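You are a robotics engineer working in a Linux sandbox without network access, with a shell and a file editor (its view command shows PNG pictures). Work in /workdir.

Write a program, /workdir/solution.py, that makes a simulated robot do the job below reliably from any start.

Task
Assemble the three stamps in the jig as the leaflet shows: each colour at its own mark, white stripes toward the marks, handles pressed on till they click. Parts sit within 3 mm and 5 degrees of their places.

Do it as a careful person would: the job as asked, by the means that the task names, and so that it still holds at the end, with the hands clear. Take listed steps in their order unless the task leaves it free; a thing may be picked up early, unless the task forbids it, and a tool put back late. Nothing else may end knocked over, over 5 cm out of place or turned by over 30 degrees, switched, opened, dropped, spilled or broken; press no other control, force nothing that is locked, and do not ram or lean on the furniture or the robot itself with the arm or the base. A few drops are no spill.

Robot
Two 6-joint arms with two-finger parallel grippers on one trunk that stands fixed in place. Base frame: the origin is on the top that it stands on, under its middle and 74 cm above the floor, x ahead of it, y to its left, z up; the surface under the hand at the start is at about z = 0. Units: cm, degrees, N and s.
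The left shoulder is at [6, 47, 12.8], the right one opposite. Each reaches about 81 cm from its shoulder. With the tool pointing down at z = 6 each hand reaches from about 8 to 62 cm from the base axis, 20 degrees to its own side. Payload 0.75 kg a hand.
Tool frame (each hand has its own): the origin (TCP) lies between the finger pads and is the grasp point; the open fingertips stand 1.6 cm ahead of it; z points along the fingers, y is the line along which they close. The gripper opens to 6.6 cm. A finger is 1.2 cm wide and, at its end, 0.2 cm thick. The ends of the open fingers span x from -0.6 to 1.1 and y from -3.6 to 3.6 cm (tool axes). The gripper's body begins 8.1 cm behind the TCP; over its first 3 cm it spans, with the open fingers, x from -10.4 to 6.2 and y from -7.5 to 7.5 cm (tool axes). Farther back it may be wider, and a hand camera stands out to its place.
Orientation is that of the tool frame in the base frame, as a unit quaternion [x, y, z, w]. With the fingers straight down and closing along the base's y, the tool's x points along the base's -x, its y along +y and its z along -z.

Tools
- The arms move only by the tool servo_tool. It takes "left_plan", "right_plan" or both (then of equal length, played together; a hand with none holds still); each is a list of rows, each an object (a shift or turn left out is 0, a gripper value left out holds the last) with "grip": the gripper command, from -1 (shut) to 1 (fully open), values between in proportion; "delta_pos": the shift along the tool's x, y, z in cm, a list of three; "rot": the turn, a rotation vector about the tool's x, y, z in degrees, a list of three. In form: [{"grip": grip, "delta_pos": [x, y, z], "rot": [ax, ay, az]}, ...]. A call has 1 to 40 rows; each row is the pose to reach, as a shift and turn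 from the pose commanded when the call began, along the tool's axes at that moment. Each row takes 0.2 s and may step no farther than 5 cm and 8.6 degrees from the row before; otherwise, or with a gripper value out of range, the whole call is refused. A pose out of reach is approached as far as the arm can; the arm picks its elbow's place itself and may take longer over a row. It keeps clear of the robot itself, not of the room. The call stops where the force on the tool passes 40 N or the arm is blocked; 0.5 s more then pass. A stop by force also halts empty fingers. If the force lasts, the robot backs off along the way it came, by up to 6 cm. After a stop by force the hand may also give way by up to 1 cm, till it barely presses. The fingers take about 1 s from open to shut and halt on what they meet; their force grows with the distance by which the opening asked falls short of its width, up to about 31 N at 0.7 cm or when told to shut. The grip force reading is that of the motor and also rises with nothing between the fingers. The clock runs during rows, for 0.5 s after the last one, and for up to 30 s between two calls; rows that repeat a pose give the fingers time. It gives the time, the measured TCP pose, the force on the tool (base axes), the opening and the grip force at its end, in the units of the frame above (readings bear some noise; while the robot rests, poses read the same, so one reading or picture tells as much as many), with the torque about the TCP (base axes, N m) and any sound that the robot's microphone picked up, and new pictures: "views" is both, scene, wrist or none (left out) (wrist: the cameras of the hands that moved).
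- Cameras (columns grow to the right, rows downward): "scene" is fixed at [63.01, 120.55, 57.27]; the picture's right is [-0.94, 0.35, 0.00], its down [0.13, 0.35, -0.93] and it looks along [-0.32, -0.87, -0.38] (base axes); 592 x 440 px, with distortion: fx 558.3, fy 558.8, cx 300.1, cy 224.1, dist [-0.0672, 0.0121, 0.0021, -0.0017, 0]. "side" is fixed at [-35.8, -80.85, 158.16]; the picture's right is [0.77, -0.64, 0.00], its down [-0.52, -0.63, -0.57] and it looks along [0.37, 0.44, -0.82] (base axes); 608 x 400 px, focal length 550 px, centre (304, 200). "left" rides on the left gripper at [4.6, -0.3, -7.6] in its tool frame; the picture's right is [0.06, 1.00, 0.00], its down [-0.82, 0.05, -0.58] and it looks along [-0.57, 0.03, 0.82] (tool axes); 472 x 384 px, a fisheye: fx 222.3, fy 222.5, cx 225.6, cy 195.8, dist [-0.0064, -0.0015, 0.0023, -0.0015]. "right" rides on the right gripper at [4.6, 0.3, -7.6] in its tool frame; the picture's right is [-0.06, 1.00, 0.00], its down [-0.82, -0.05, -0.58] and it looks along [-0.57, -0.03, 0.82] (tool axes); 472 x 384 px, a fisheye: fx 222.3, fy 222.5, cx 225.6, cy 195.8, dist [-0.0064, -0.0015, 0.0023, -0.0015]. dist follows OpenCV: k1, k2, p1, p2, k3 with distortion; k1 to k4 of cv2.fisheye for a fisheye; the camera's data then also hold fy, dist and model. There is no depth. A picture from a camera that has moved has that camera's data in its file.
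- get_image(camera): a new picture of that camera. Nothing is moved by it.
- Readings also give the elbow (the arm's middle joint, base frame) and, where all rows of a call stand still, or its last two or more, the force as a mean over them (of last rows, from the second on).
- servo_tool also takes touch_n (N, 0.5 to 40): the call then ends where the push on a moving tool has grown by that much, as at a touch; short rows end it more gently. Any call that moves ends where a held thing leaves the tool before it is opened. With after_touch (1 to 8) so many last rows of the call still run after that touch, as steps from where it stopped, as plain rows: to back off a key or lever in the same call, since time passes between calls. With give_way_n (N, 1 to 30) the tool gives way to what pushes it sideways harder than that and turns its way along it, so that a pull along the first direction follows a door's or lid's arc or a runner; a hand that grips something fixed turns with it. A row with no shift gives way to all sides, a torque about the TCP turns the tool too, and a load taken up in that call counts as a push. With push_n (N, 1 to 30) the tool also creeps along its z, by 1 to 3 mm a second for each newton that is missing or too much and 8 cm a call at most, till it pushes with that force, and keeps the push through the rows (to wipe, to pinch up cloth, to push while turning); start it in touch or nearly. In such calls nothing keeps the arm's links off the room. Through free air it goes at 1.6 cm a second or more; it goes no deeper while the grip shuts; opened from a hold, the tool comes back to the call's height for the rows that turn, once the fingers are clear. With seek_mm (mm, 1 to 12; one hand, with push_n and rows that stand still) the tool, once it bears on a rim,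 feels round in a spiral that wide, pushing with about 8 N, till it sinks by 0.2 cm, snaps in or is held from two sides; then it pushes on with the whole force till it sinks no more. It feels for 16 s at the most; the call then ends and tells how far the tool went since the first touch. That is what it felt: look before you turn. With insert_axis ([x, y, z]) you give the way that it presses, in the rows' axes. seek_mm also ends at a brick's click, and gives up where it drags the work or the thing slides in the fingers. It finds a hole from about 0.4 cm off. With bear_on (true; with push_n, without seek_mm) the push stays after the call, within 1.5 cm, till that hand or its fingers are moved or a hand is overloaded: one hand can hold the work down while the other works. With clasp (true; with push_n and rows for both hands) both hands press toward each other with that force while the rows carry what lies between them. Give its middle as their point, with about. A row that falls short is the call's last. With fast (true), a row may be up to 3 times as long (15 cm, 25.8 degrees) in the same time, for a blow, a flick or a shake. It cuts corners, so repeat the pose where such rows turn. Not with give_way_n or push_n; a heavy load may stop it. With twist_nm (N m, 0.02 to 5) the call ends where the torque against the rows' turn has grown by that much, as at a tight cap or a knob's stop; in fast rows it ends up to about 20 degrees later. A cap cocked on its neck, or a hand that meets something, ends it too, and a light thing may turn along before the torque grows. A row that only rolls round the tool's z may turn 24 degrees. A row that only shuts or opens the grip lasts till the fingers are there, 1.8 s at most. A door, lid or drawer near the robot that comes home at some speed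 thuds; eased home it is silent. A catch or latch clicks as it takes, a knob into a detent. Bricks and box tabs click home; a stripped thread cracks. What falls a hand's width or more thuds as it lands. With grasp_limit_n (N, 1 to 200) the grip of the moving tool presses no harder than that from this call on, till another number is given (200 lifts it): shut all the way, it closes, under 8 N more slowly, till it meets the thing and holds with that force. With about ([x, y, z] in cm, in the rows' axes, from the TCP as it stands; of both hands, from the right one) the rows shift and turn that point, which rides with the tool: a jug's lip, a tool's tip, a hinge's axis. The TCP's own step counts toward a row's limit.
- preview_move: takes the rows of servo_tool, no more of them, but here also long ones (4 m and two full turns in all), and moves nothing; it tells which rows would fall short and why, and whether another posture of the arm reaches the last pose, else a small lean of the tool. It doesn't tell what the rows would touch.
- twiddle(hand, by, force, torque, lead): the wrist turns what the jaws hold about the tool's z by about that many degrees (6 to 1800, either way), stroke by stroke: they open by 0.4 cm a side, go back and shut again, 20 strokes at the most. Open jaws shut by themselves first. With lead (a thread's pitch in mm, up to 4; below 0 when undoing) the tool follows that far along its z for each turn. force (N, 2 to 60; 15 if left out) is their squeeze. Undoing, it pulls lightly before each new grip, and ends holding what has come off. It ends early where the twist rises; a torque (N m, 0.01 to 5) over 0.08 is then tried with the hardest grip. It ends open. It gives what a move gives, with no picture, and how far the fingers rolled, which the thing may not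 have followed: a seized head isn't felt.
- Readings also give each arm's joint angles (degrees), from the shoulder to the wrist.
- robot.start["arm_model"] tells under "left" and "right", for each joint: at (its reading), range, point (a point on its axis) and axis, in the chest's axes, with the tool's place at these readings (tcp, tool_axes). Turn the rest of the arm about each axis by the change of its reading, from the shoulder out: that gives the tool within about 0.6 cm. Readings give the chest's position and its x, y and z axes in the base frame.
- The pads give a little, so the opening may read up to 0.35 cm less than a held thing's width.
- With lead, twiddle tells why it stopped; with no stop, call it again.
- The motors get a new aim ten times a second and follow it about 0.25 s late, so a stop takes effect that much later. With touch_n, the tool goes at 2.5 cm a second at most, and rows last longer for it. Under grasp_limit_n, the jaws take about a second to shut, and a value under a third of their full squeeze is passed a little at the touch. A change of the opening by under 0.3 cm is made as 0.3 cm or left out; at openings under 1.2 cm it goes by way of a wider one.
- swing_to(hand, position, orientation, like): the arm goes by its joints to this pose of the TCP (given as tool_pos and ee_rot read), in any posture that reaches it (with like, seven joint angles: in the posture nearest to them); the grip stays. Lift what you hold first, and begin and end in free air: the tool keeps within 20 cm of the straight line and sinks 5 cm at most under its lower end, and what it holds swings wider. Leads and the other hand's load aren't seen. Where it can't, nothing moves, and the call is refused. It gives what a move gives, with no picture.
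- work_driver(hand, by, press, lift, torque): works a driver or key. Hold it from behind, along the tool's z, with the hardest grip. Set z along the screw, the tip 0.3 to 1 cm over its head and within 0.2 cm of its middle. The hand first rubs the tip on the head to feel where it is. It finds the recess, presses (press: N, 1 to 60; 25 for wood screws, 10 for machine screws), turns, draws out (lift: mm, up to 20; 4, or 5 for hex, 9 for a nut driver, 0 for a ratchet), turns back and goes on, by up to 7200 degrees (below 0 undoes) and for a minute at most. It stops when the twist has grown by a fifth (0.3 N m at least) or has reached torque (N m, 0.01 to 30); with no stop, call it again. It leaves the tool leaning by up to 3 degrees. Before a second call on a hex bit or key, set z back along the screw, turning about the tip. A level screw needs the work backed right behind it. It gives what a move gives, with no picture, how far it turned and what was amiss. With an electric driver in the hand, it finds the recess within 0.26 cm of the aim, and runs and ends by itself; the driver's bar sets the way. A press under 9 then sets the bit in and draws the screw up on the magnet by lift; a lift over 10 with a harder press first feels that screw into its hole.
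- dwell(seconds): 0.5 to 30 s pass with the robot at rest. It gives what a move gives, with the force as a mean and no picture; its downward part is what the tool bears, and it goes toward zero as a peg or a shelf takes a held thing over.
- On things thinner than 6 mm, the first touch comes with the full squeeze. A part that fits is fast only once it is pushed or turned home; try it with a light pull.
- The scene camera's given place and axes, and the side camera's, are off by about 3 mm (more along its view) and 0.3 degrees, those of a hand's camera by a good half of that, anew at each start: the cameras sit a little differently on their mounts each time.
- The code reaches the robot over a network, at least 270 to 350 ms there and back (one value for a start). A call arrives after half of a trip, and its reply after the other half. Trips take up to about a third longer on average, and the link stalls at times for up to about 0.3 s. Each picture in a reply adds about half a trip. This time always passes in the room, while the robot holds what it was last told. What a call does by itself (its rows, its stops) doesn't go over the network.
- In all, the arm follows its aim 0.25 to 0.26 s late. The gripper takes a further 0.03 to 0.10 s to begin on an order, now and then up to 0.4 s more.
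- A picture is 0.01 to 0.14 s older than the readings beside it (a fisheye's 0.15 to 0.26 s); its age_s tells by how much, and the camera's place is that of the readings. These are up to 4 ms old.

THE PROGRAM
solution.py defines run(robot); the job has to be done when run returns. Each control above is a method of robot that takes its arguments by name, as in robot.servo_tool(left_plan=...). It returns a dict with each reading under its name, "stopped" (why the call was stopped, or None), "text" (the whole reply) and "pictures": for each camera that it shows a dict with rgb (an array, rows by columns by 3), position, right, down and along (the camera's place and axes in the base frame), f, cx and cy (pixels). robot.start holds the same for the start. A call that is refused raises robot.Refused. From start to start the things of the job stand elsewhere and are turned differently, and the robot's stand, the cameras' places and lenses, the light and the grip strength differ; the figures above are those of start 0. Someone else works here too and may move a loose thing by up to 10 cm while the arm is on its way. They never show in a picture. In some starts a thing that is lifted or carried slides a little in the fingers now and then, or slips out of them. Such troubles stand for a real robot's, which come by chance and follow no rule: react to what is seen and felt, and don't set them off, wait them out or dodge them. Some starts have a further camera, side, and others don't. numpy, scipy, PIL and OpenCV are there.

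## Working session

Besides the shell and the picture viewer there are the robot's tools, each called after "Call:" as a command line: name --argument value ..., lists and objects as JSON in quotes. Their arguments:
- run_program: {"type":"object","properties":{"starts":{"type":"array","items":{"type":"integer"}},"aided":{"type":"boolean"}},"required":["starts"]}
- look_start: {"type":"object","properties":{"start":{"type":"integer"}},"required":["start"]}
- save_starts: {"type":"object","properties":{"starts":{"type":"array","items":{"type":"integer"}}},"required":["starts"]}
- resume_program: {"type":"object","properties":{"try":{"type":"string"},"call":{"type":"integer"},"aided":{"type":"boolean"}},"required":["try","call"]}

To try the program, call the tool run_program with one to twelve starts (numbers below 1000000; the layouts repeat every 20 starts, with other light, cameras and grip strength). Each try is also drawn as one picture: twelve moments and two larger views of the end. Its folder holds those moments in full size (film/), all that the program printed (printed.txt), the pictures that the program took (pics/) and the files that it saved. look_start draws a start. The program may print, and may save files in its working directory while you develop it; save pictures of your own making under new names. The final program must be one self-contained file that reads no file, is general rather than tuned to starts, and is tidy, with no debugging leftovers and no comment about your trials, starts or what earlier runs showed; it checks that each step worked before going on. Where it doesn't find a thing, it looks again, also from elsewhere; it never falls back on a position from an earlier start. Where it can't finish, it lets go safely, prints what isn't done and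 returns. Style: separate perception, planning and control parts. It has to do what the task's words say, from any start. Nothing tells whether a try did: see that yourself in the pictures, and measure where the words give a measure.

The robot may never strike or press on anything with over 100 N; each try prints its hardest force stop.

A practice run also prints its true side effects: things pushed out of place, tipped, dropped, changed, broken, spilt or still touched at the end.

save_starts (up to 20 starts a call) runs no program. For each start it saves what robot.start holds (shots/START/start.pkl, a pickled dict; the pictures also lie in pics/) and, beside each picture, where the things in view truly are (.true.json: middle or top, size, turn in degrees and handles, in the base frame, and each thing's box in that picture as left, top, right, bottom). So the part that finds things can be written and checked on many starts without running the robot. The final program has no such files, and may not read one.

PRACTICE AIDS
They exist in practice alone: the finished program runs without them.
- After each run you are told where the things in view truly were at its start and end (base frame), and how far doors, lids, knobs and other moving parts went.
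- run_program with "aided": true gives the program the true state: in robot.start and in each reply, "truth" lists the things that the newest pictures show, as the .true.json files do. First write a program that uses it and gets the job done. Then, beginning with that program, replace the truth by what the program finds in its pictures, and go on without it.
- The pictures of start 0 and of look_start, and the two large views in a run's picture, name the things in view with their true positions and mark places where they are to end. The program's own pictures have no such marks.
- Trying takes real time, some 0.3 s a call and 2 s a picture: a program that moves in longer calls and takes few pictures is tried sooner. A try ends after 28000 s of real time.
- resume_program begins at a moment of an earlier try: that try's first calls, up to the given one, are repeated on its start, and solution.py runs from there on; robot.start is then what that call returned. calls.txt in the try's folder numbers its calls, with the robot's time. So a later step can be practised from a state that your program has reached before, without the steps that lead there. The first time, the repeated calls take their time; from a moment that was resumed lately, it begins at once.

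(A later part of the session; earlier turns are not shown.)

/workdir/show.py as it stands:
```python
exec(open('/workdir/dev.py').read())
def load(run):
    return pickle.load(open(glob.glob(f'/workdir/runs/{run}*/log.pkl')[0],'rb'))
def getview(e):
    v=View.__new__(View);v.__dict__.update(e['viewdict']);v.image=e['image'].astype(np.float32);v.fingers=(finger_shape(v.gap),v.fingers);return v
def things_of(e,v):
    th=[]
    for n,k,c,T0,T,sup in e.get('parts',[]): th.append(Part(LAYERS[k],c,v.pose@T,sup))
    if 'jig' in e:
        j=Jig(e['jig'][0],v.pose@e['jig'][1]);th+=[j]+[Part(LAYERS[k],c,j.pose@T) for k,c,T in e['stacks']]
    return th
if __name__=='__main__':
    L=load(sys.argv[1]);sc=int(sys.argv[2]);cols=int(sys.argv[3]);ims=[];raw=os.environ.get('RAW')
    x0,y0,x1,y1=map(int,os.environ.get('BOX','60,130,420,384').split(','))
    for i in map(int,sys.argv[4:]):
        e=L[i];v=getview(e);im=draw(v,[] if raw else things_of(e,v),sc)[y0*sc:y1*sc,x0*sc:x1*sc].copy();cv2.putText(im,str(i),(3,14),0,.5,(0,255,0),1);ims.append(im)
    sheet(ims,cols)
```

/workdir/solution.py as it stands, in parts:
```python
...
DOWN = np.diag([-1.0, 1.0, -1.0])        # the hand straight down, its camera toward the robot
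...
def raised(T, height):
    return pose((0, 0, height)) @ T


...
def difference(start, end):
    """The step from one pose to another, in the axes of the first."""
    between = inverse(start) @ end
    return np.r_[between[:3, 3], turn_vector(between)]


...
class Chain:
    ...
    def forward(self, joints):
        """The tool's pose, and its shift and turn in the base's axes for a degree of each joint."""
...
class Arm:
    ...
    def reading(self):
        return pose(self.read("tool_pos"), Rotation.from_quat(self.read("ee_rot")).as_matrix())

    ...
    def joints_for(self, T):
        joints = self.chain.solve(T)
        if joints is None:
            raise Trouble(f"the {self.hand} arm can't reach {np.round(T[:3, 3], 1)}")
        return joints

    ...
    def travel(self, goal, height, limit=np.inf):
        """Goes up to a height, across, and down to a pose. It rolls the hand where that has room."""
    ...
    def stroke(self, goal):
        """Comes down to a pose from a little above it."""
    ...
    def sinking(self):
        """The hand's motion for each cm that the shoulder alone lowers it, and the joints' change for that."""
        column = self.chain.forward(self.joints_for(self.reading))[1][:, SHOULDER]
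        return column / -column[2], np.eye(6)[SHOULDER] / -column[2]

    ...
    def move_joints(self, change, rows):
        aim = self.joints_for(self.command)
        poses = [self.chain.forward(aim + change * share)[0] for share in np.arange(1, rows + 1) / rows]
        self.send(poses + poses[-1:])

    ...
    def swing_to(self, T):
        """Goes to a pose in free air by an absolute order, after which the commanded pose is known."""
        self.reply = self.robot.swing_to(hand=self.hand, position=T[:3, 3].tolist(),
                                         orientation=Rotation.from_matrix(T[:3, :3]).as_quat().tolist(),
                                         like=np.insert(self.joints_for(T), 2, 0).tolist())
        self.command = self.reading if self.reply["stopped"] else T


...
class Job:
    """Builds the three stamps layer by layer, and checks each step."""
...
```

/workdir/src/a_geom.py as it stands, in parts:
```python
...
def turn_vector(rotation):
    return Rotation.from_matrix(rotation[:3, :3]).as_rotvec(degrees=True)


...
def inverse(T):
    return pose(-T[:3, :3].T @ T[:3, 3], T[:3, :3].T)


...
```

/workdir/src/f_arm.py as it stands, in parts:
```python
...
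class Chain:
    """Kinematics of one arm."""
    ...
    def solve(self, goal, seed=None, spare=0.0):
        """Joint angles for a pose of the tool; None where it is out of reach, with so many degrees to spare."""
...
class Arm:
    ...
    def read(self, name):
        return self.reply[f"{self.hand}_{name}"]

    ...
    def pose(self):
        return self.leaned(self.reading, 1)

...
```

```bash
cd /workdir && grep -v "held\|misfit" runs/011_start26/notes.txt | cut -c1-170 | head -150
```

```text
c22 p6       TRUTH [[red stamp [50.00 -32.10 1.60] -41.00 9]]
c32 p10       TRUTH [[dust cove [33.00 28.70 1.40] -170.00 0]]
c32 p10 take dust cover 2 left 0 True 0.33 [33.12 28.70 0.56] 5.72
c35 p11       TRUTH [[dust cove [33.00 28.70 1.40] -170.00 0]]
c38 p12       TRUTH [[dust cove [33.00 28.70 1.40] -170.00 0]]
c44 p13       TRUTH [[dust cove [38.00 5.80 7.80] 87.00 2]]
c46 p14       TRUTH [[dust cove [34.70 5.40 3.40] 90.00 1]]
c49 p15       TRUTH [[dust cove [34.90 5.10 3.10] 90.00 1]]
c50 p15 sunk -0.32 [-1.70 2.80 7.10]
c51 p16       TRUTH [[dust cove [34.80 5.30 2.20] 90.00 1]]
c51 p16 seen -0.58 [-0.08 0.05 -0.10 -0.04 2.60 0.43]
c52 p16 down -0.11 [3.30 -5.20 10.80]
c53 p17       TRUTH [[dust cove [34.80 5.30 2.20] 90.00 1]]
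c53 p17 in [-0.07 0.03 -0.10 -0.09 2.55 0.50]
c57 p18 seat [-0.07 0.03 -0.03 0.22 0.60 -0.23] 0.87
c59 p19       TRUTH [[dust cove [22.00 38.00 1.40] 175.00 0]]
c59 p19 take dust cover 0 left 3 False 3.49 [21.93 37.99 0.70] 2.97
c62 p20       TRUTH [[dust cove [22.00 38.00 1.40] 175.00 0]]
c64 p21       TRUTH [[dust cove [22.00 38.00 1.40] 175.00 0]]
c70 p22       TRUTH [[dust cove [21.20 0.50 4.40] 90.00 1]]
c84 p23       TRUTH [[dust cove [21.10 0.40 0.80] 90.00 0]]
c84 p23 take dust cover 0 right 2 True 0.50 [21.32 0.73 0.04] 1.64
c87 p24       TRUTH [[dust cove [21.10 0.40 0.80] 90.00 0]]
c90 p25       TRUTH [[dust cove [21.10 0.40 0.80] 90.00 0]]
c96 p26       TRUTH [[dust cove [36.90 -12.00 7.40] -87.00 4]]
c98 p27       TRUTH [[dust cove [34.80 -11.20 4.00] -91.00 1]]
c101 p28       TRUTH [[dust cove [34.90 -11.20 3.10] -90.00 0]]
c102 p28 sunk -0.41 [-2.00 -2.80 5.90]
c103 p29       TRUTH [[dust cove [34.80 -11.20 2.20] -90.00 1]]
c103 p29 seen -0.42 [-0.04 -0.04 0.06 -0.30 -0.06 0.00]
c104 p29 down 0.06 [-0.60 -1.60 9.00]
c105 p30       TRUTH [[dust cove [34.80 -11.20 2.20] -90.00 1]]
c105 p30 in [-0.03 -0.03 0.05 -0.28 -0.28 -0.00]
c109 p31 seat [-0.06 -0.04 -0.05 -1.14 -0.26 -0.08] 0.88
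c114 p32       TRUTH [[dust cove [46.10 16.20 1.40] 176.00 0]]
c114 p32 take dust cover 1 left 0 False 3.50 [46.08 16.03 0.62] 1.55
c117 p33       TRUTH [[dust cove [46.10 16.20 1.40] 176.00 0]]
c120 p34       TRUTH [[dust cove [46.10 16.20 1.40] 176.00 0]]
c126 p35       TRUTH [[dust cove [21.10 0.40 4.30] 90.00 0]]
c139 p36       TRUTH [[dust cove [21.20 0.40 0.80] 90.00 0]]
c139 p36 take dust cover 1 right 2 True 0.50 [21.18 0.65 0.04] 2.58
c142 p37       TRUTH [[dust cove [21.20 0.40 0.80] 90.00 0]]
c144 p38       TRUTH [[dust cove [21.20 0.40 0.80] 90.00 0]]
c150 p39       TRUTH [[dust cove [37.60 -3.30 7.90] -89.00 1]]
c152 p40       TRUTH [[dust cove [34.80 -3.00 3.30] -90.00 1]]
c154 p41       TRUTH [[dust cove [34.80 -3.00 3.30] -90.00 2]]
c158 p42       TRUTH [[dust cove [34.80 -2.90 3.30] -90.00 1]]
c159 p42 sunk -0.35 [1.20 0.00 4.20]
c160 p43       TRUTH [[dust cove [34.70 -3.10 2.30] -90.00 0]]
c160 p43 seen -0.56 [-0.08 -0.04 -0.08 -0.09 2.00 -0.10]
c161 p43 down -0.15 [1.20 3.00 5.40]
c162 p44       TRUTH [[dust cove [34.70 -3.10 2.20] -90.00 0]]
c162 p44 in [-0.09 -0.03 -0.14 -0.08 2.00 -0.14]
c166 p45 seat [-0.04 -0.05 -0.07 -1.37 -0.55 0.01] 0.89
c171 p46       TRUTH [[green die [8.70 18.50 2.10] 141.00 0]]
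c171 p46 take green die holder 0 left 2 False 3.29 [8.54 18.20 -0.15] 1.15
c174 p47       TRUTH [[green die [8.70 18.50 2.10] 141.00 0]]
c176 p48       TRUTH [[green die [8.70 18.50 2.10] 141.00 0]]
c183 p49       TRUTH [[green die [21.10 0.50 5.50] -90.00 1]]
c196 p50       TRUTH [[green die [21.20 0.40 2.10] -90.00 0]]
c196 p50 take green die holder 0 right 0 True 0.50 [21.21 0.83 -0.41] 1.72
c199 p51       TRUTH [[green die [21.20 0.40 2.10] -90.00 0]]
c201 p52       TRUTH [[green die [21.20 0.40 2.10] -90.00 0]]
c206 p53       TRUTH [[dust cove [34.70 -11.30 2.20] -90.00 0] [green die [36.70 -11.40 8.20] -90.00 2]]
c206 p53 stack dust cover [0.02 -0.00 -0.00 -0.00 0.00 -0.04] 0.96
c208 p54       TRUTH [[dust cove [34.70 -11.30 2.20] -90.00 0] [green die [34.60 -11.20 6.60] -90.00 0]]
c211 p55       TRUTH [[dust cove [34.70 -11.30 2.20] -90.00 0] [green die [34.70 -11.20 5.60] -90.00 1]]
c213 p56       TRUTH [[dust cove [34.70 -11.30 2.20] -90.00 0] [green die [34.70 -11.20 5.50] -90.00 1]]
c214 p56 sunk -0.14 [1.80 1.70 10.30]
c215 p57       TRUTH [[dust cove [34.70 -11.30 2.10] -90.00 1] [green die [34.60 -11.20 4.90] -90.00 0]]
c215 p57 seen -0.14 [-0.12 0.02 1.16 0.23 0.28 -0.32]
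c218 p58       TRUTH [[dust cove [34.70 -11.30 2.20] -90.00 0] [green die [34.50 -11.20 6.50] -90.00 0]]
c220 p59       TRUTH [[dust cove [34.70 -11.30 2.20] -90.00 0] [green die [34.70 -11.30 5.50] -90.00 1]]
c222 p60       TRUTH [[dust cove [34.70 -11.30 2.20] -90.00 0] [green die [34.70 -11.10 5.60] -90.00 1]]
c223 p60 sunk -0.63 [-4.30 -6.00 2.20]
c224 p61       TRUTH [[dust cove [34.70 -11.30 2.40] -90.00 8] [green die [34.60 -11.30 4.40] -90.00 0]]
c224 p61 seen -0.64 [-0.12 -0.09 0.66 -0.44 0.43 -0.05]
c225 p61 down 0.03 [2.60 2.60 3.50]
c226 p62       TRUTH [[dust cove [34.70 -11.30 2.10] -90.00 0] [green die [34.70 -11.30 3.80] -90.00 1]]
c226 p62 in [-0.04 -0.04 0.04 -0.58 0.33 -0.04]
c230 p63 seat [0.01 0.01 0.01 0.12 -0.76 0.17] 0.83
c235 p64       TRUTH [[red die h [31.30 14.20 2.50] 80.00 11]]
c235 p64 take red die holder 2 left 0 True 2.86 [31.23 14.36 0.31] 11.89
c238 p65       TRUTH [[red die h [31.30 14.20 2.50] 80.00 11]]
c240 p66       TRUTH [[red die h [31.30 14.20 2.50] 80.00 11]]
c246 p67       TRUTH [[red die h [37.70 5.90 9.10] -92.00 1]]
c246 p67 stack dust cover [0.05 0.01 0.00 -0.00 0.00 0.17] 0.87
c248 p68       TRUTH [[red die h [34.50 5.30 6.00] -90.00 0] [dust cove [34.80 5.20 2.20] 90.00 0]]
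c251 p69       TRUTH [[red die h [34.70 5.20 5.60] -90.00 1] [dust cove [34.80 5.20 2.20] 90.00 0]]
c252 p69 sunk -0.25 [-1.50 2.80 4.50]
c253 p70       TRUTH [[red die h [34.60 5.30 4.80] -90.00 0] [dust cove [34.70 5.30 2.10] 90.00 0]]
c253 p70 seen -0.25 [-0.09 0.09 1.05 0.13 0.22 0.17]
c254 p70 down -0.03 [0.40 -2.10 7.10]
c255 p71       TRUTH [[red die h [34.70 5.20 3.70] -90.00 0] [dust cove [34.70 5.30 2.10] 90.00 0]]
c255 p71 in [-0.04 0.02 -0.02 -0.08 0.30 0.20]
c259 p72 seat [-0.01 -0.01 -0.05 -0.45 -0.02 0.10] 0.88
c262 p73       TRUTH [[blue die  [41.40 22.20 2.70] 78.00 0]]
c262 p73 take blue die holder 1 left 0 False 3.43 [41.31 22.02 0.38] 0.39
c265 p74       TRUTH [[blue die  [41.40 22.20 2.70] 78.00 0]]
c267 p75       TRUTH [[blue die  [41.40 22.20 2.70] 78.00 0]]
c274 p76       TRUTH [[blue die  [21.10 0.50 5.80] -90.00 1]]
c287 p77       TRUTH [[blue die  [21.20 0.30 2.10] -90.00 0]]
c287 p77 take blue die holder 1 right 0 True 0.50 [21.26 0.68 -0.29] 0.28
c290 p78       TRUTH [[blue die  [21.20 0.30 2.10] -90.00 0]]
c292 p79       TRUTH [[blue die  [21.20 0.30 2.10] -90.00 0]]
c297 p80       TRUTH [[blue die  [37.10 -3.90 9.40] -87.00 1]]
c297 p80 stack dust cover [-0.02 -0.00 -0.00 0.00 0.00 0.24] 0.94
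c299 p81       TRUTH [[blue die  [34.60 -3.10 5.80] -90.00 1] [dust cove [34.70 -3.10 2.20] -90.00 0]]
c302 p82       TRUTH [[blue die  [34.70 -3.00 5.60] -90.00 1] [dust cove [34.70 -3.10 2.20] -90.00 0]]
c303 p82 sunk -0.18 [-6.20 -11.50 2.40]
c304 p83       TRUTH [[blue die  [34.50 -3.10 4.90] -90.00 1] [dust cove [34.70 -3.10 2.10] -90.00 1]]
c304 p83 seen -0.14 [-0.12 -0.04 1.16 0.01 0.37 -0.25]
c307 p84       TRUTH [[blue die  [34.60 -3.10 6.20] -89.00 1] [dust cove [34.70 -3.10 2.20] -90.00 0]]
c309 p85       TRUTH [[blue die  [34.60 -3.00 5.50] -90.00 1] [dust cove [34.70 -3.10 2.20] -90.00 0]]
c313 p86       TRUTH [[blue die  [34.60 -3.00 5.50] -90.00 1] [dust cove [34.70 -3.10 2.20] -90.00 0]]
c314 p86 sunk -0.16 [-4.40 -7.50 1.60]
c315 p87       TRUTH [[blue die  [34.50 -3.10 5.00] -90.00 1] [dust cove [34.70 -3.10 2.10] -90.00 0]]
c315 p87 seen -0.13 [-0.11 0.01 1.17 0.20 0.08 0.04]
c318 p88       TRUTH [[blue die  [34.60 -3.10 6.30] -90.00 1] [dust cove [34.70 -3.10 2.20] -90.00 0]]
c321 p89       TRUTH [[blue die  [34.70 -3.00 5.70] -90.00 1] [dust cove [34.70 -3.10 2.20] -90.00 0]]
c322 p89 sunk -0.19 [-6.20 -10.20 2.20]
c323 p90       TRUTH [[blue die  [34.50 -3.00 4.90] -90.00 0] [dust cove [34.70 -3.10 2.10] -90.00 0]]
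c323 p90 seen -0.14 [-0.10 0.01 1.16 0.24 0.41 -0.03]
c326 p91       TRUTH [[blue die  [34.70 -3.10 6.50] -90.00 1] [dust cove [34.70 -3.10 2.20] -90.00 0]]
c328 p92       TRUTH [[blue die  [34.70 -3.00 5.60] -90.00 1] [dust cove [34.70 -3.10 2.20] -90.00 0]]
c331 p93       TRUTH [[blue die  [34.60 -2.90 5.70] -90.00 1] [dust cove [34.70 -3.10 2.20] -90.00 0]]
c333 p94       TRUTH [[blue die  [34.70 -3.00 5.80] -90.00 1] [dust cove [34.70 -3.10 2.20] -90.00 0]]
c335 p95       TRUTH [[blue die  [34.70 -3.00 5.80] -90.00 1] [dust cove [34.70 -3.10 2.20] -90.00 0]]
c336 p95 sunk -0.19 [-7.30 -12.40 3.20]
c337 p96       TRUTH [[blue die  [34.50 -3.00 4.90] -90.00 0] [dust cove [34.70 -3.10 2.10] -90.00 1]]
c337 p96 seen -0.15 [-0.13 0.05 1.15 0.07 0.42 -0.31]
c340 p97       TRUTH [[blue die  [34.60 -3.10 6.30] -90.00 1] [dust cove [34.70 -3.10 2.20] -90.00 0]]
c344 p98       TRUTH [[blue die  [34.70 -3.00 5.70] -90.00 1] [dust cove [34.70 -3.10 2.20] -90.00 0]]
c345 p98 sunk -0.17 [-4.60 -8.20 2.80]
c346 p99       TRUTH [[blue die  [34.50 -3.10 4.90] -90.00 1] [dust cove [34.70 -3.00 2.10] -90.00 0]]
c346 p99 seen -0.14 [-0.14 -0.01 1.16 0.10 0.35 -0.36]
Traceback (most recent call last):
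  File "solution.py", line 1458, in run
    try: _run(_Rob(robot))
         ~~~~^^^^^^^^^^^^^
  File "solution.py", line 1403, in run
    Job(robot).work()
    ~~~~~~~~~~~~~~~^^
  File "solution.py", line 1397, in work
    self.add_part(kind, slots)
    ~~~~~~~~~~~~~^^^^^^^^^^^^^
  File "solution.py", line 1374, in add_part
    self.insert(arm, part, in_hand, slot)
    ~~~~~~~~~~~^^^^^^^^^^^^^^^^^^^^^^^^^^
  File "solution.py", line 1289, in insert
```

```bash
cd /workdir && sed -n '/^c297/,/^c324/p' runs/011_start26/notes.txt | grep -v TRUTH | cut -c1-150; BOX=140,130,330,310 python show.py 011 5 2 80 82 83 72
```

```text
c297 p80 held [-0.29 -0.02 -3.11 -0.01 0.20 0.17] 0.86
c297 p80 stack dust cover [-0.02 -0.00 -0.00 0.00 0.00 0.24] 0.94
c299 p81 held [-0.31 -0.02 -3.09 -0.03 0.53 0.24] 0.86
c300 p81   misfit [0.06 -0.01 -0.25 0.15 -0.04] 0.87
c301 p81   misfit [0.03 0.02 0.16 0.21 -0.04] 0.55
c302 p82 held [-0.31 -0.02 -3.10 -0.04 0.40 0.28] 0.88
c302 p82   misfit [0.04 -0.00 0.25 -0.08 -0.09] 0.49
c303 p82 sunk -0.18 [-6.20 -11.50 2.40]
c304 p83 held [-0.33 -0.02 -3.08 -0.03 0.76 0.29] 0.88
c304 p83 seen -0.14 [-0.12 -0.04 1.16 0.01 0.37 -0.25]
c307 p84 held [-0.30 -0.02 -3.10 -0.03 0.35 0.28] 0.87
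c308 p84   misfit [-0.01 -0.03 0.07 0.04 -0.17] 0.43
c309 p85 held [-0.31 -0.02 -3.10 -0.03 0.59 0.29] 0.87
c309 p85   misfit [-0.04 -0.04 -0.04 0.27 -0.17] 0.41
c310 p85   misfit [-0.06 0.11 0.12 0.09 -0.06] 0.49
c311 p85   misfit [-0.10 0.01 0.03 0.12 0.06] 0.34
c312 p85   misfit [-0.02 -0.02 -0.07 0.06 0.06] 0.45
c313 p86 held [-0.31 -0.02 -3.10 -0.03 0.44 0.29] 0.87
c313 p86   misfit [-0.00 -0.04 -0.03 -0.12 0.06] 0.42
c314 p86 sunk -0.16 [-4.40 -7.50 1.60]
c315 p87 held [-0.33 -0.02 -3.08 -0.02 0.71 0.30] 0.88
c315 p87 seen -0.13 [-0.11 0.01 1.17 0.20 0.08 0.04]
c318 p88 held [-0.30 -0.02 -3.10 -0.01 0.34 0.28] 0.87
c319 p88   misfit [0.03 -0.02 0.14 -0.22 0.23] 0.38
c320 p88   misfit [0.02 -0.02 0.01 0.15 0.22] 0.64
c321 p89 held [-0.30 -0.02 -3.10 -0.01 0.40 0.27] 0.88
c321 p89   misfit [0.04 -0.05 0.04 0.16 0.16] 0.61
c322 p89 sunk -0.19 [-6.20 -10.20 2.20]
c323 p90 held [-0.32 -0.02 -3.09 -0.01 0.66 0.27] 0.88
c323 p90 seen -0.14 [-0.10 0.01 1.16 0.24 0.41 -0.03]
c326 p91 held [-0.30 -0.02 -3.10 -0.00 0.37 0.26] 0.87
c327 p91   misfit [0.03 -0.01 -0.01 -0.17 -0.11] 0.57
c328 p92 held [-0.30 -0.02 -3.10 -0.01 0.39 0.25] 0.88
c328 p92   misfit [0.04 -0.04 -0.17 -0.20 -0.24] 0.53
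c329 p92   misfit [0.07 -0.12 -0.22 0.07 0.22] 0.60
c330 p92   misfit [-0.03 0.02 0.06 0.10 -0.25] 0.64
c331 p93 held [-0.31 -0.02 -3.09 -0.01 0.45 0.23] 0.88
c331 p93   misfit [-0.06 0.03 0.13 0.22 -0.23] 0.64
c332 p93   misfit [0.08 0.00 0.12 0.07 -0.01] 0.80
c333 p94 held [-0.31 -0.02 -3.09 -0.02 0.36 0.23] 0.88
c333 p94   misfit [0.09 -0.02 -0.03 -0.05 -0.01] 0.74
c334 p94   misfit [0.01 -0.00 -0.02 -0.06 -0.23] 0.72
c335 p95 held [-0.30 -0.02 -3.10 0.00 0.39 0.22] 0.87
c335 p95   misfit [0.02 0.01 0.04 0.09 -0.19] 0.69
c336 p95 sunk -0.19 [-7.30 -12.40 3.20]
c337 p96 held [-0.32 -0.02 -3.09 -0.00 0.72 0.23] 0.88
c337 p96 seen -0.15 [-0.13 0.05 1.15 0.07 0.42 -0.31]
c340 p97 held [-0.30 -0.02 -3.09 0.00 0.39 0.22] 0.87
c341 p97   misfit [-0.13 0.01 -0.07 0.24 0.22] 0.44
c342 p97   misfit [-0.07 -0.00 -0.03 0.10 -0.13] 0.38
c343 p97   misfit [0.02 -0.01 -0.14 0.12 -0.13] 0.62
c344 p98 held [-0.31 -0.02 -3.10 0.00 0.43 0.22] 0.88
c344 p98   misfit [0.01 -0.02 -0.13 0.12 -0.24] 0.59
c345 p98 sunk -0.17 [-4.60 -8.20 2.80]
c346 p99 held [-0.33 -0.02 -3.08 0.01 0.71 0.22] 0.87
c346 p99 seen -0.14 [-0.14 -0.01 1.16 0.10 0.35 -0.36]
Traceback (most recent call last):
  File "solution.py", line 1458, in run
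    try: _run(_Rob(robot))
         ~~~~^^^^^^^^^^^^^
  File "solution.py", line 1403, in run
    Job(robot).work()
    ~~~~~~~~~~~~~~~^^
  File "solution.py", line 1397, in work
    self.add_part(kind, slots)
    ~~~~~~~~~~~~~^^^^^^^^^^^^^
  File "solution.py", line 1374, in add_part
    self.insert(arm, part, in_hand, slot)
    ~~~~~~~~~~~^^^^^^^^^^^^^^^^^^^^^^^^^^
  File "solution.py", line 1289, in insert
    raise Trouble(f"the {part.name} does not go in")
<run_path>.Trouble: the blue die holder does not go in
```

View /workdir/v/a.png

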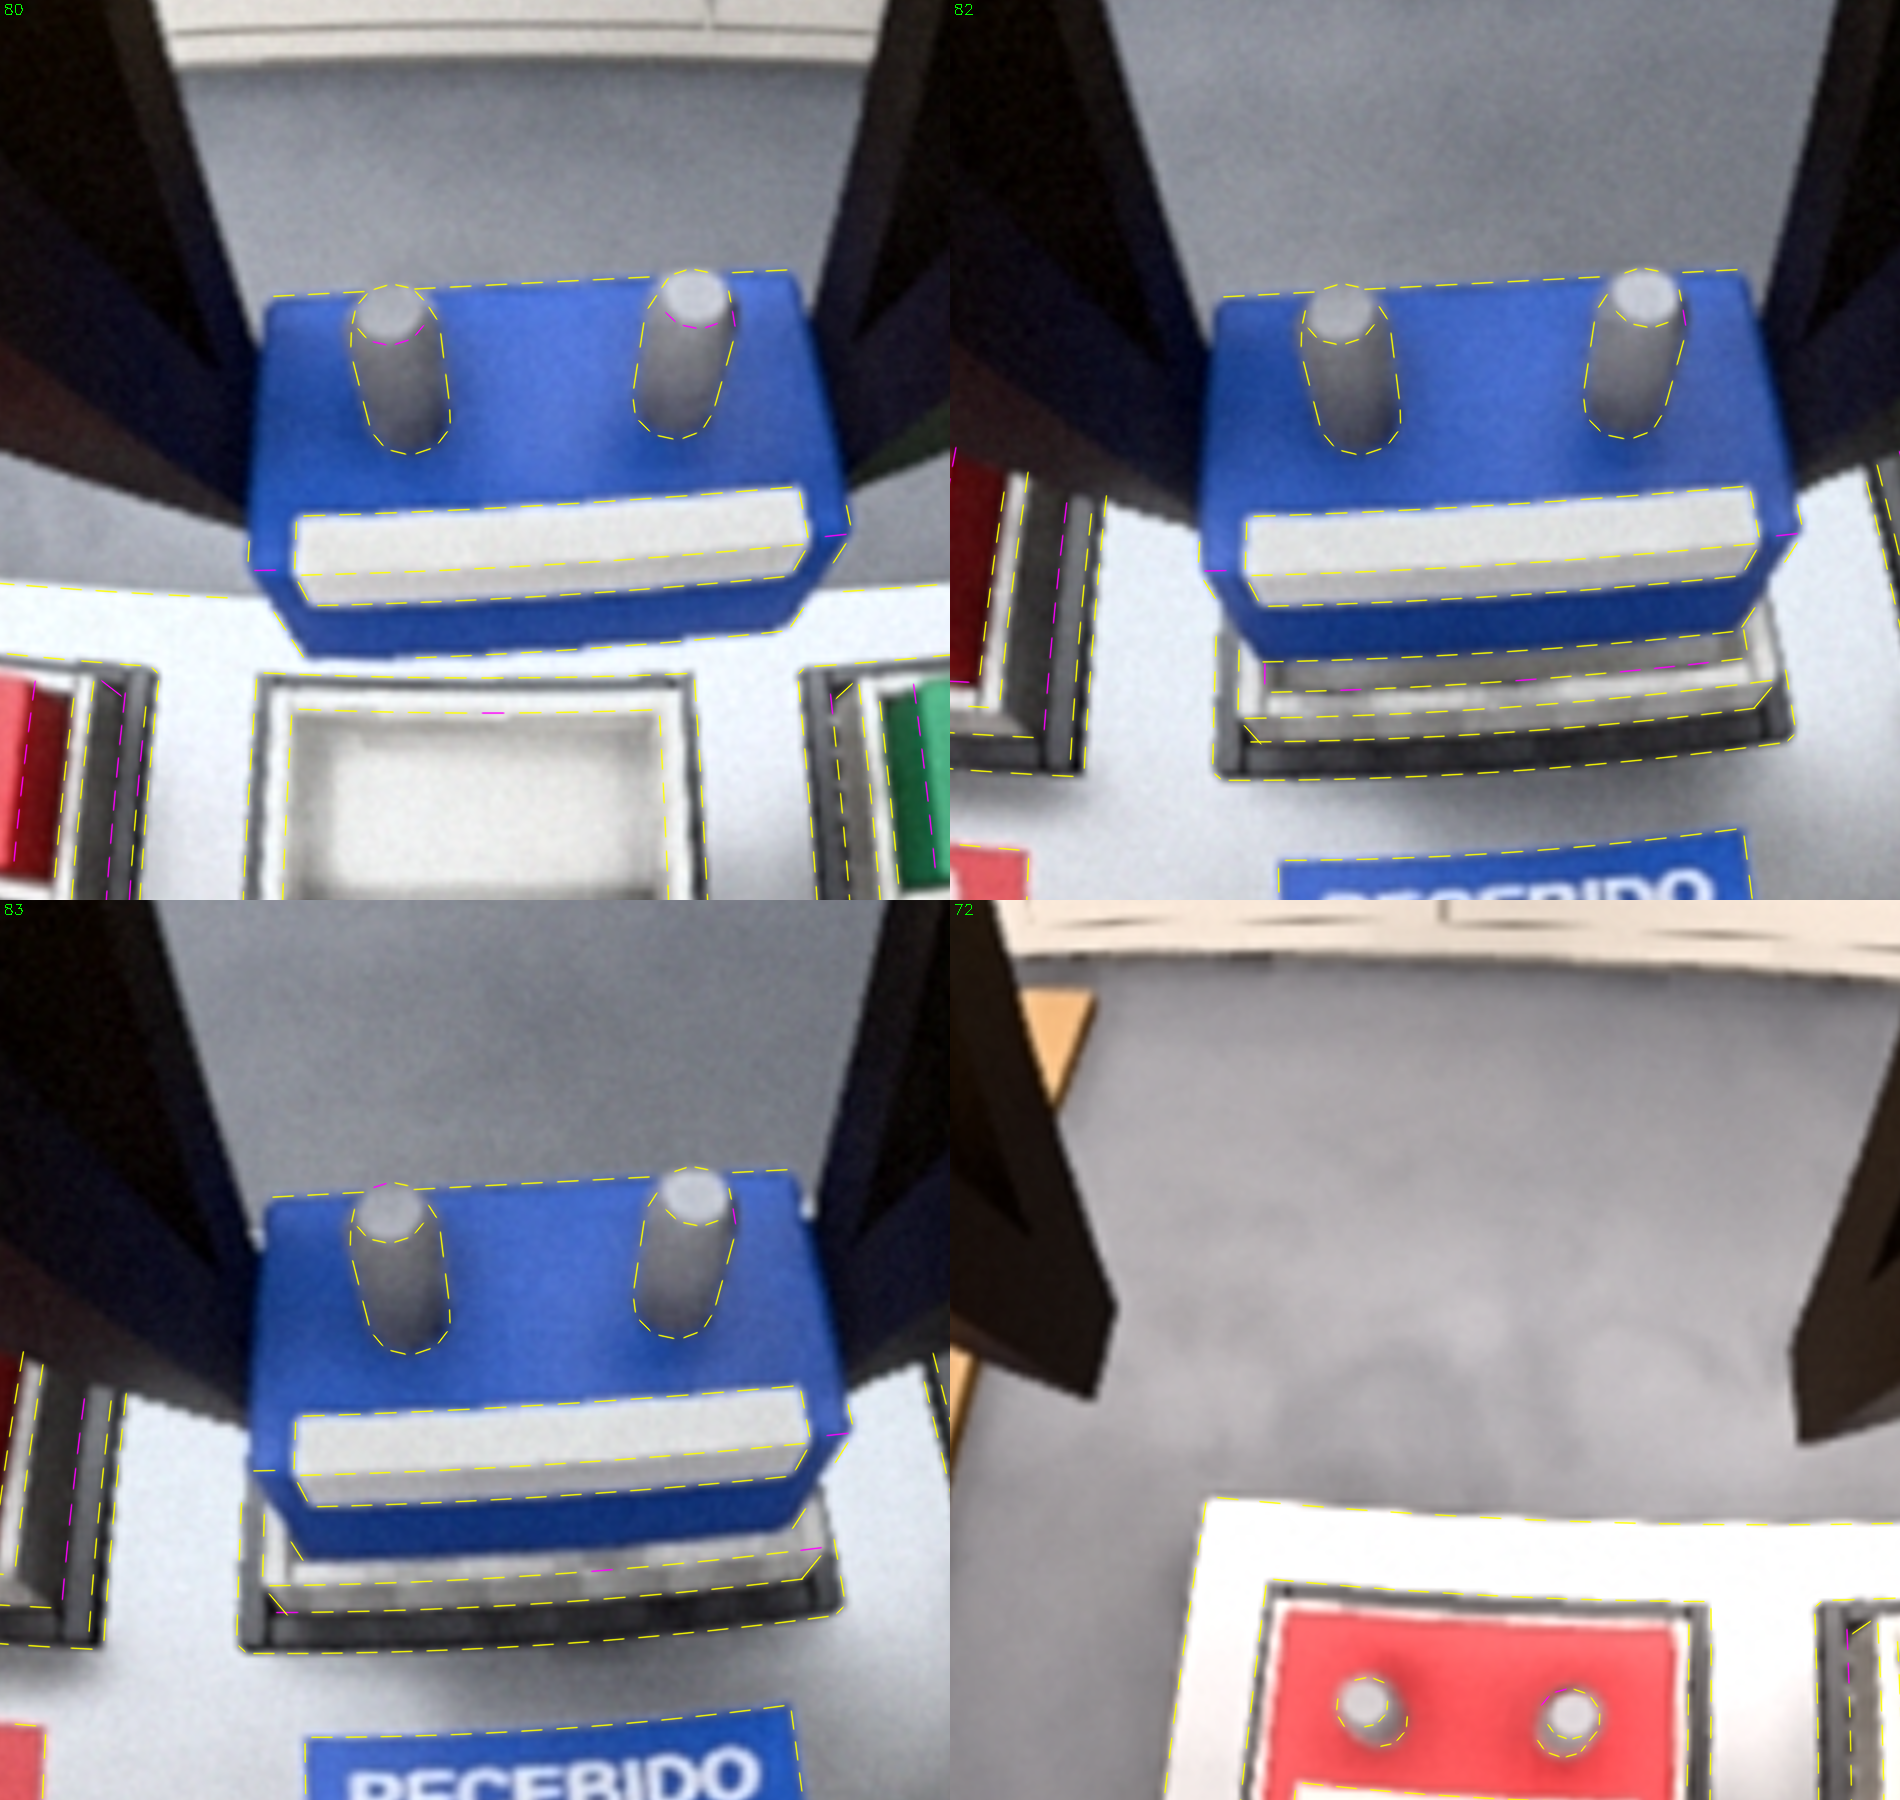

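```bash
cd /workdir && cat > /tmp/d.py <<'E'
exec(open('/workdir/show.py').read().split("if __name__")[0])
L=load(sys.argv[1])
r=pickle.load(open('/workdir/shots/6/start.pkl','rb'))
chest=pose(r["chest position"], np.transpose(r["chest axes"]))
C={h:Chain(r['arm_model'][h],chest) for h in('left','right')}
for a in map(int,sys.argv[2:]):
    e0,e1=L[a],L[a+1];v0,v1=getview(e0),getview(e1);c=C[e0['hand']]
    j0,j1=v0.pose@e0['jig'][1],v1.pose@e1['jig'][1]
    t0,t1=inverse(j0)@v0.tool,inverse(j1)@v1.tool
    print(a,e0['hand'],'read',e1['reading'][:3,3]-e0['reading'][:3,3],turn_vector(e1['reading'][:3,:3]@e0['reading'][:3,:3].T),'seen',t1[:3,3]-t0[:3,3],turn_vector(t1[:3,:3]@t0[:3,:3].T),'dq',c.solve(e1['reading'])-c.solve(e0['reading']))
E
python /tmp/d.py 011 15 28 42 56 60 69 82 86 89 95 98
```

```text
15 left read [-0.11  0.14 -0.82] [0.46 0.69 0.34] seen [-0.1   0.12 -0.87] [0.32 0.99 0.24] dq [-0.11  0.73  0.34  0.32 -0.3   0.13]
28 right read [-0.11 -0.08 -0.93] [-0.45  0.7   0.1 ] seen [-0.08 -0.07 -0.93] [-0.52  0.87 -0.  ] dq [-0.07  1.    0.25  0.3  -0.48 -0.27]
42 right read [-0.05 -0.17 -1.  ] [-0.91  0.36 -0.02] seen [-0.08 -0.16 -0.97] [-0.97 -0.01 -0.04] dq [ 0.02  0.97  0.2  -0.19 -0.21  0.09]
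56 right read [-0.11 -0.03 -0.62] [-0.56  0.35 -0.14] seen [-0.1  -0.03 -0.63] [-0.46  0.38 -0.11] dq [ 0.11  0.71  0.1  -0.08 -0.13  0.29]
60 right read [-0.09 -0.13 -1.19] [-0.9   0.82 -0.04] seen [-0.16 -0.15 -1.17] [-0.94  0.5  -0.11] dq [-0.05  1.35  0.2   0.11 -0.34 -0.04]
69 left read [-0.09  0.11 -0.79] [0.57 0.35 0.12] seen [-0.07  0.12 -0.79] [0.65 0.48 0.02] dq [ 0.03  0.64  0.42 -0.05 -0.4   0.16]
82 right read [-0.14 -0.09 -0.67] [-0.68  0.36 -0.14] seen [-0.16 -0.09 -0.65] [-0.71  0.35 -0.18] dq [ 0.1   0.62  0.2  -0.06 -0.04  0.26]
86 right read [-0.09 -0.03 -0.58] [-0.22  0.35 -0.01] seen [-0.11 -0.01 -0.57] [-0.18  0.17 -0.03] dq [-0.    0.43  0.35  0.18 -0.41 -0.  ]
89 right read [-0.12 -0.03 -0.8 ] [-0.44  0.47 -0.25] seen [-0.15 -0.02 -0.76] [-0.37  0.32 -0.19] dq [ 0.03  0.71  0.28  0.16 -0.35  0.27]
95 right read [-0.12 -0.02 -0.88] [-0.68  0.59 -0.03] seen [-0.17 -0.04 -0.85] [-0.61  0.37 -0.13] dq [ 0.05  0.97 -0.03  0.15 -0.05  0.04]
98 right read [-0.15 -0.07 -0.76] [-0.33  0.46 -0.13] seen [-0.17 -0.06 -0.75] [-0.33  0.27 -0.12] dq [ 0.02  0.5   0.58  0.22 -0.54  0.13]
```

```bash
cd /workdir && cat > exp2.py <<'E'
def note(*a): pass
def run(robot):
    import pickle
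    job=Job(robot);out=[];rng=np.random.default_rng(0)
    for a in job.arms: a.swing_to(a.home)
    for a in job.arms:
      G=pose((34.8,-3*a.side,9),DOWN);a.travel(G,10)
      for k in range(3): a.stroke(G)
      for k in range(7):
        for name in 'ABCDE':
            a.stroke(pose(rng.normal(0,.03,3))@G)
            R=a.reading;q=a.joints_for(R);aim=a.joints_for(a.command);lead=aim-q
            sh=a.sinking()[1]*.6;st=a.joints_for(raised(R,-.6))-q
            m=np.array([1,0,1,1,1,1.]);m2=np.array([1,0,0,1,0,1.])
            if name=='A': want=sh;ch=sh
            if name=='B': want=sh;ch=sh-lead*m
            if name=='C': want=st;ch=st
            if name=='D': want=st;ch=st-lead*m2
            if name=='E': want=st*0;ch=st*0
            a.move_joints(ch,4)
            P=a.chain.forward(q+want)[0]
            out.append((a.hand,name,k,np.r_[a.reading[:3,3]-P[:3,3],turn_vector(a.reading[:3,:3]@P[:3,:3].T)],a.joints_for(a.reading)-q-want,lead,difference(G,R)))
      a.travel(a.home,12)
    pickle.dump(out,open('exp.pkl','wb'))
E
cat > an6.py <<'E'
import pickle,glob,numpy as np,sys
np.set_printoptions(precision=2,suppress=True,linewidth=200)
o=pickle.load(open(sorted(glob.glob('runs/*/exp.pkl'))[-1],'rb'))
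for h in('left','right'):
  for n in sorted({x[1] for x in o}):
    d=np.array([x[3] for x in o if x[:2]==(h,n)]);l=np.array([x[4] for x in o if x[:2]==(h,n)])
    print(h,n,'mean',d.mean(0),'sd',d.std(0)[[0,1,2,5]],'dq',l.mean(0))
  print('lead',np.mean([x[5] for x in o if x[0]==h],0),'stroke sd',np.std([x[6] for x in o if x[0]==h],0))
E
cat src/*.py exp2.py > solution.py
```

```text
(no output)
```

Call:
run_program --starts '[26]'

```text
start 26: the program crashed; ended at 8 s after 3 calls; force stops 0; side effects: none; picture: runs/012_start26/film.png
truly, at the start (base frame, cm): dust cover middle [22.0, 38.0, 1.4], turned 175.0 degrees; red die holder middle [31.3, 14.2, 2.5], turned 80.0 degrees; stamp housing middle [21.7, -27.2, 1.5], turned 7.0 degrees; dust cover middle [33.0, 28.7, 1.4], turned -170.0 degrees; blue die holder middle [41.4, 22.2, 2.7], turned 78.0 degrees; stamp housing middle [34.7, -20.8, 1.4], turned 143.0 degrees; dust cover middle [46.1, 16.2, 1.4], turned 176.0 degrees; green die holder middle [8.7, 18.5, 2.1], turned 141.0 degrees; stamp housing middle [39.5, -30.4, 1.5], turned -115.0 degrees; red stamp handle middle [50.0, -32.1, 1.6], turned -41.0 degrees; blue stamp handle middle [22.1, -36.3, 1.7], turned 109.0 degrees; green stamp handle middle [41.8, -39.3, 1.7], turned -172.0 degrees; stamp jig middle [34.0, -3.0, 1.0], turned -90.0 degrees; cover board middle [35.0, 27.5, 0.3], turned -90.0 degrees; stamp leaflet middle [61.0, -3.0, 13.3], turned -90.0 degrees; handle board middle [34.2, -34.2, 0.3], turned -89.0 degrees
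truly, at the end (base frame, cm): dust cover middle [22.0, 38.0, 1.4], turned 175.0 degrees; red die holder middle [31.3, 14.2, 2.5], turned 80.0 degrees; stamp housing middle [21.7, -27.2, 1.5], turned 7.0 degrees; dust cover middle [33.0, 28.7, 1.4], turned -170.0 degrees; blue die holder middle [41.4, 22.2, 2.7], turned 78.0 degrees; stamp housing middle [34.7, -20.8, 1.4], turned 143.0 degrees; dust cover middle [46.1, 16.2, 1.4], turned 176.0 degrees; green die holder middle [8.7, 18.5, 2.1], turned 141.0 degrees; stamp housing middle [39.5, -30.4, 1.5], turned -115.0 degrees; red stamp handle middle [50.0, -32.1, 1.6], turned -41.0 degrees; blue stamp handle middle [22.1, -36.3, 1.7], turned 109.0 degrees; green stamp handle middle [41.8, -39.3, 1.7], turned -172.0 degrees; stamp jig middle [34.0, -3.0, 1.0], turned -90.0 degrees; handle board middle [34.2, -34.2, 0.3], turned -89.0 degrees; stamp leaflet middle [61.0, -3.0, 13.3], turned -90.0 degrees; cover board middle [35.0, 27.5, 0.3], turned -90.0 degrees
Traceback (most recent call last):
  File "solution.py", line 1411, in run
    for k in range(3): a.stroke(G)
                       ~~~~~~~~^^^
  File "solution.py", line 993, in stroke
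    back = self.joints_for(raised(goal, self.RISE)) + self.lead - self.STROKE
           ~~~~~~~~~~~~~~~^^^^^^^^^^^^^^^^^^^^^^^^^
  File "solution.py", line 946, in joints_for
    raise Trouble(f"the {self.hand} arm can't reach {np.round(T[:3, 3], 1)}")
<run_path>.Trouble: the left arm can't reach [34.8 -3.  11.5]
```

```bash
cd /workdir && python an6.py
```

```text
/workdir/an6.py:7: RuntimeWarning: Mean of empty slice.
  print(h,n,'mean',d.mean(0),'sd',d.std(0)[[0,1,2,5]],'dq',l.mean(0))
numpy/_core/_methods.py:144: RuntimeWarning: invalid value encountered in scalar divide
  ret = ret.dtype.type(ret / rcount)
numpy/_core/_methods.py:222: RuntimeWarning: Degrees of freedom <= 0 for slice
  ret = _var(a, axis=axis, dtype=dtype, out=out, ddof=ddof,
numpy/_core/_methods.py:180: RuntimeWarning: invalid value encountered in divide
  arrmean = um.true_divide(arrmean, div, out=arrmean,
numpy/_core/_methods.py:214: RuntimeWarning: invalid value encountered in scalar divide
  ret = ret.dtype.type(ret / rcount)
Traceback (most recent call last):
  File "/workdir/an6.py", line 7, in <module>
    print(h,n,'mean',d.mean(0),'sd',d.std(0)[[0,1,2,5]],'dq',l.mean(0))
                                    ~~~~~~~~^^^^^^^^^^^
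IndexError: invalid index to scalar variable.
```

```bash
cd /workdir && sed -i 's/34.8,-3\*a.side/34.8,3*a.side/' exp2.py && cat src/*.py exp2.py > solution.py
```

```text
(no output)
```

Call:
run_program --starts '[26]'

```text
start 26: the program ran to its end; ended at 408 s after 152 calls; force stops 0; side effects: none; picture: runs/013_start26/film.png
truly, at the start (base frame, cm): dust cover middle [22.0, 38.0, 1.4], turned 175.0 degrees; red die holder middle [31.3, 14.2, 2.5], turned 80.0 degrees; stamp housing middle [21.7, -27.2, 1.5], turned 7.0 degrees; dust cover middle [33.0, 28.7, 1.4], turned -170.0 degrees; blue die holder middle [41.4, 22.2, 2.7], turned 78.0 degrees; stamp housing middle [34.7, -20.8, 1.4], turned 143.0 degrees; dust cover middle [46.1, 16.2, 1.4], turned 176.0 degrees; green die holder middle [8.7, 18.5, 2.1], turned 141.0 degrees; stamp housing middle [39.5, -30.4, 1.5], turned -115.0 degrees; red stamp handle middle [50.0, -32.1, 1.6], turned -41.0 degrees; blue stamp handle middle [22.1, -36.3, 1.7], turned 109.0 degrees; green stamp handle middle [41.8, -39.3, 1.7], turned -172.0 degrees; stamp jig middle [34.0, -3.0, 1.0], turned -90.0 degrees; cover board middle [35.0, 27.5, 0.3], turned -90.0 degrees; stamp leaflet middle [61.0, -3.0, 13.3], turned -90.0 degrees; handle board middle [34.2, -34.2, 0.3], turned -89.0 degrees
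truly, at the end (base frame, cm): dust cover middle [22.0, 38.0, 1.4], turned 175.0 degrees; red die holder middle [31.3, 14.2, 2.5], turned 80.0 degrees; stamp housing middle [21.7, -27.2, 1.5], turned 7.0 degrees; dust cover middle [33.0, 28.7, 1.4], turned -170.0 degrees; blue die holder middle [41.4, 22.2, 2.7], turned 78.0 degrees; stamp housing middle [34.7, -20.8, 1.4], turned 143.0 degrees; dust cover middle [46.1, 16.2, 1.4], turned 176.0 degrees; green die holder middle [8.7, 18.5, 2.1], turned 141.0 degrees; stamp housing middle [39.5, -30.4, 1.5], turned -115.0 degrees; red stamp handle middle [50.0, -32.1, 1.6], turned -41.0 degrees; blue stamp handle middle [22.1, -36.3, 1.7], turned 109.0 degrees; green stamp handle middle [41.8, -39.3, 1.7], turned -172.0 degrees; cover board middle [35.0, 27.5, 0.3], turned -90.0 degrees; handle board middle [34.2, -34.2, 0.3], turned -89.0 degrees; printed yellow t-shirt middle [32.1, 51.3, 3.2], its own corners (two of the hem, then the upper outer ends) [[32.5, 43.4, 0.1], [31.7, 50.6, 0.1], [41.9, 56.2, 0.1], [24.4, 45.8, 0.1]], the middle of its top edge [34.3, 59.7, 0.5], 20% lying open; stamp jig middle [34.0, -3.0, 1.0], turned -90.0 degrees
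```

```bash
cd /workdir && python an6.py 2>&1 | tail -14
```

```text
left A mean [-0.08 -0.03  0.3  -0.5  -0.1   0.  ] sd [0.07 0.08 0.12 0.  ] dq [ 0.01 -0.56  0.41  0.19 -0.32 -0.02]
left B mean [-0.05  0.04  0.43 -0.37 -0.16  0.  ] sd [0.04 0.04 0.09 0.  ] dq [-0.   -0.63  0.27  0.07 -0.04 -0.01]
left C mean [-0.02 -0.01  0.17 -0.16 -0.07  0.02] sd [0.03 0.03 0.1  0.04] dq [ 0.01 -0.22  0.06  0.04 -0.01  0.02]
left D mean [ 0.   -0.01  0.23 -0.23 -0.07 -0.  ] sd [0.03 0.04 0.1  0.  ] dq [-0.02 -0.25  0.01  0.07  0.02 -0.03]
left E mean [-0.02 -0.   -0.02 -0.02  0.05  0.02] sd [0.01 0.01 0.01 0.04] dq [ 0.   -0.01  0.06  0.05 -0.04  0.01]
lead [ 0.1  -1.13  0.08  0.21 -0.26  0.14] stroke sd [0.06 0.05 0.2  0.2  0.21 0.15]
right A mean [-0.07  0.04  0.41  0.58 -0.15 -0.02] sd [0.01 0.02 0.13 0.04] dq [ 0.01 -0.63  0.32  0.2  -0.26  0.  ]
right B mean [-0.03 -0.07  0.4   0.3  -0.23  0.  ] sd [0.05 0.07 0.09 0.  ] dq [-0.   -0.65  0.4  -0.03 -0.12  0.  ]
right C mean [-0.01  0.03  0.24  0.23 -0.15 -0.03] sd [0.02 0.03 0.08 0.05] dq [ 0.02 -0.27  0.03  0.   -0.03  0.05]
right D mean [-0.01  0.01  0.22  0.16 -0.1   0.  ] sd [0.02 0.03 0.06 0.  ] dq [ 0.01 -0.25  0.02  0.01  0.04  0.01]
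right E mean [-0.02 -0.   -0.03 -0.02  0.03  0.  ] sd [0.01 0.01 0.01 0.  ] dq [ 0.01 -0.    0.06  0.02 -0.03  0.01]
lead [ 0.11 -1.11  0.19  0.24 -0.32  0.11] stroke sd [0.05 0.04 0.21 0.19 0.14 0.16]
```

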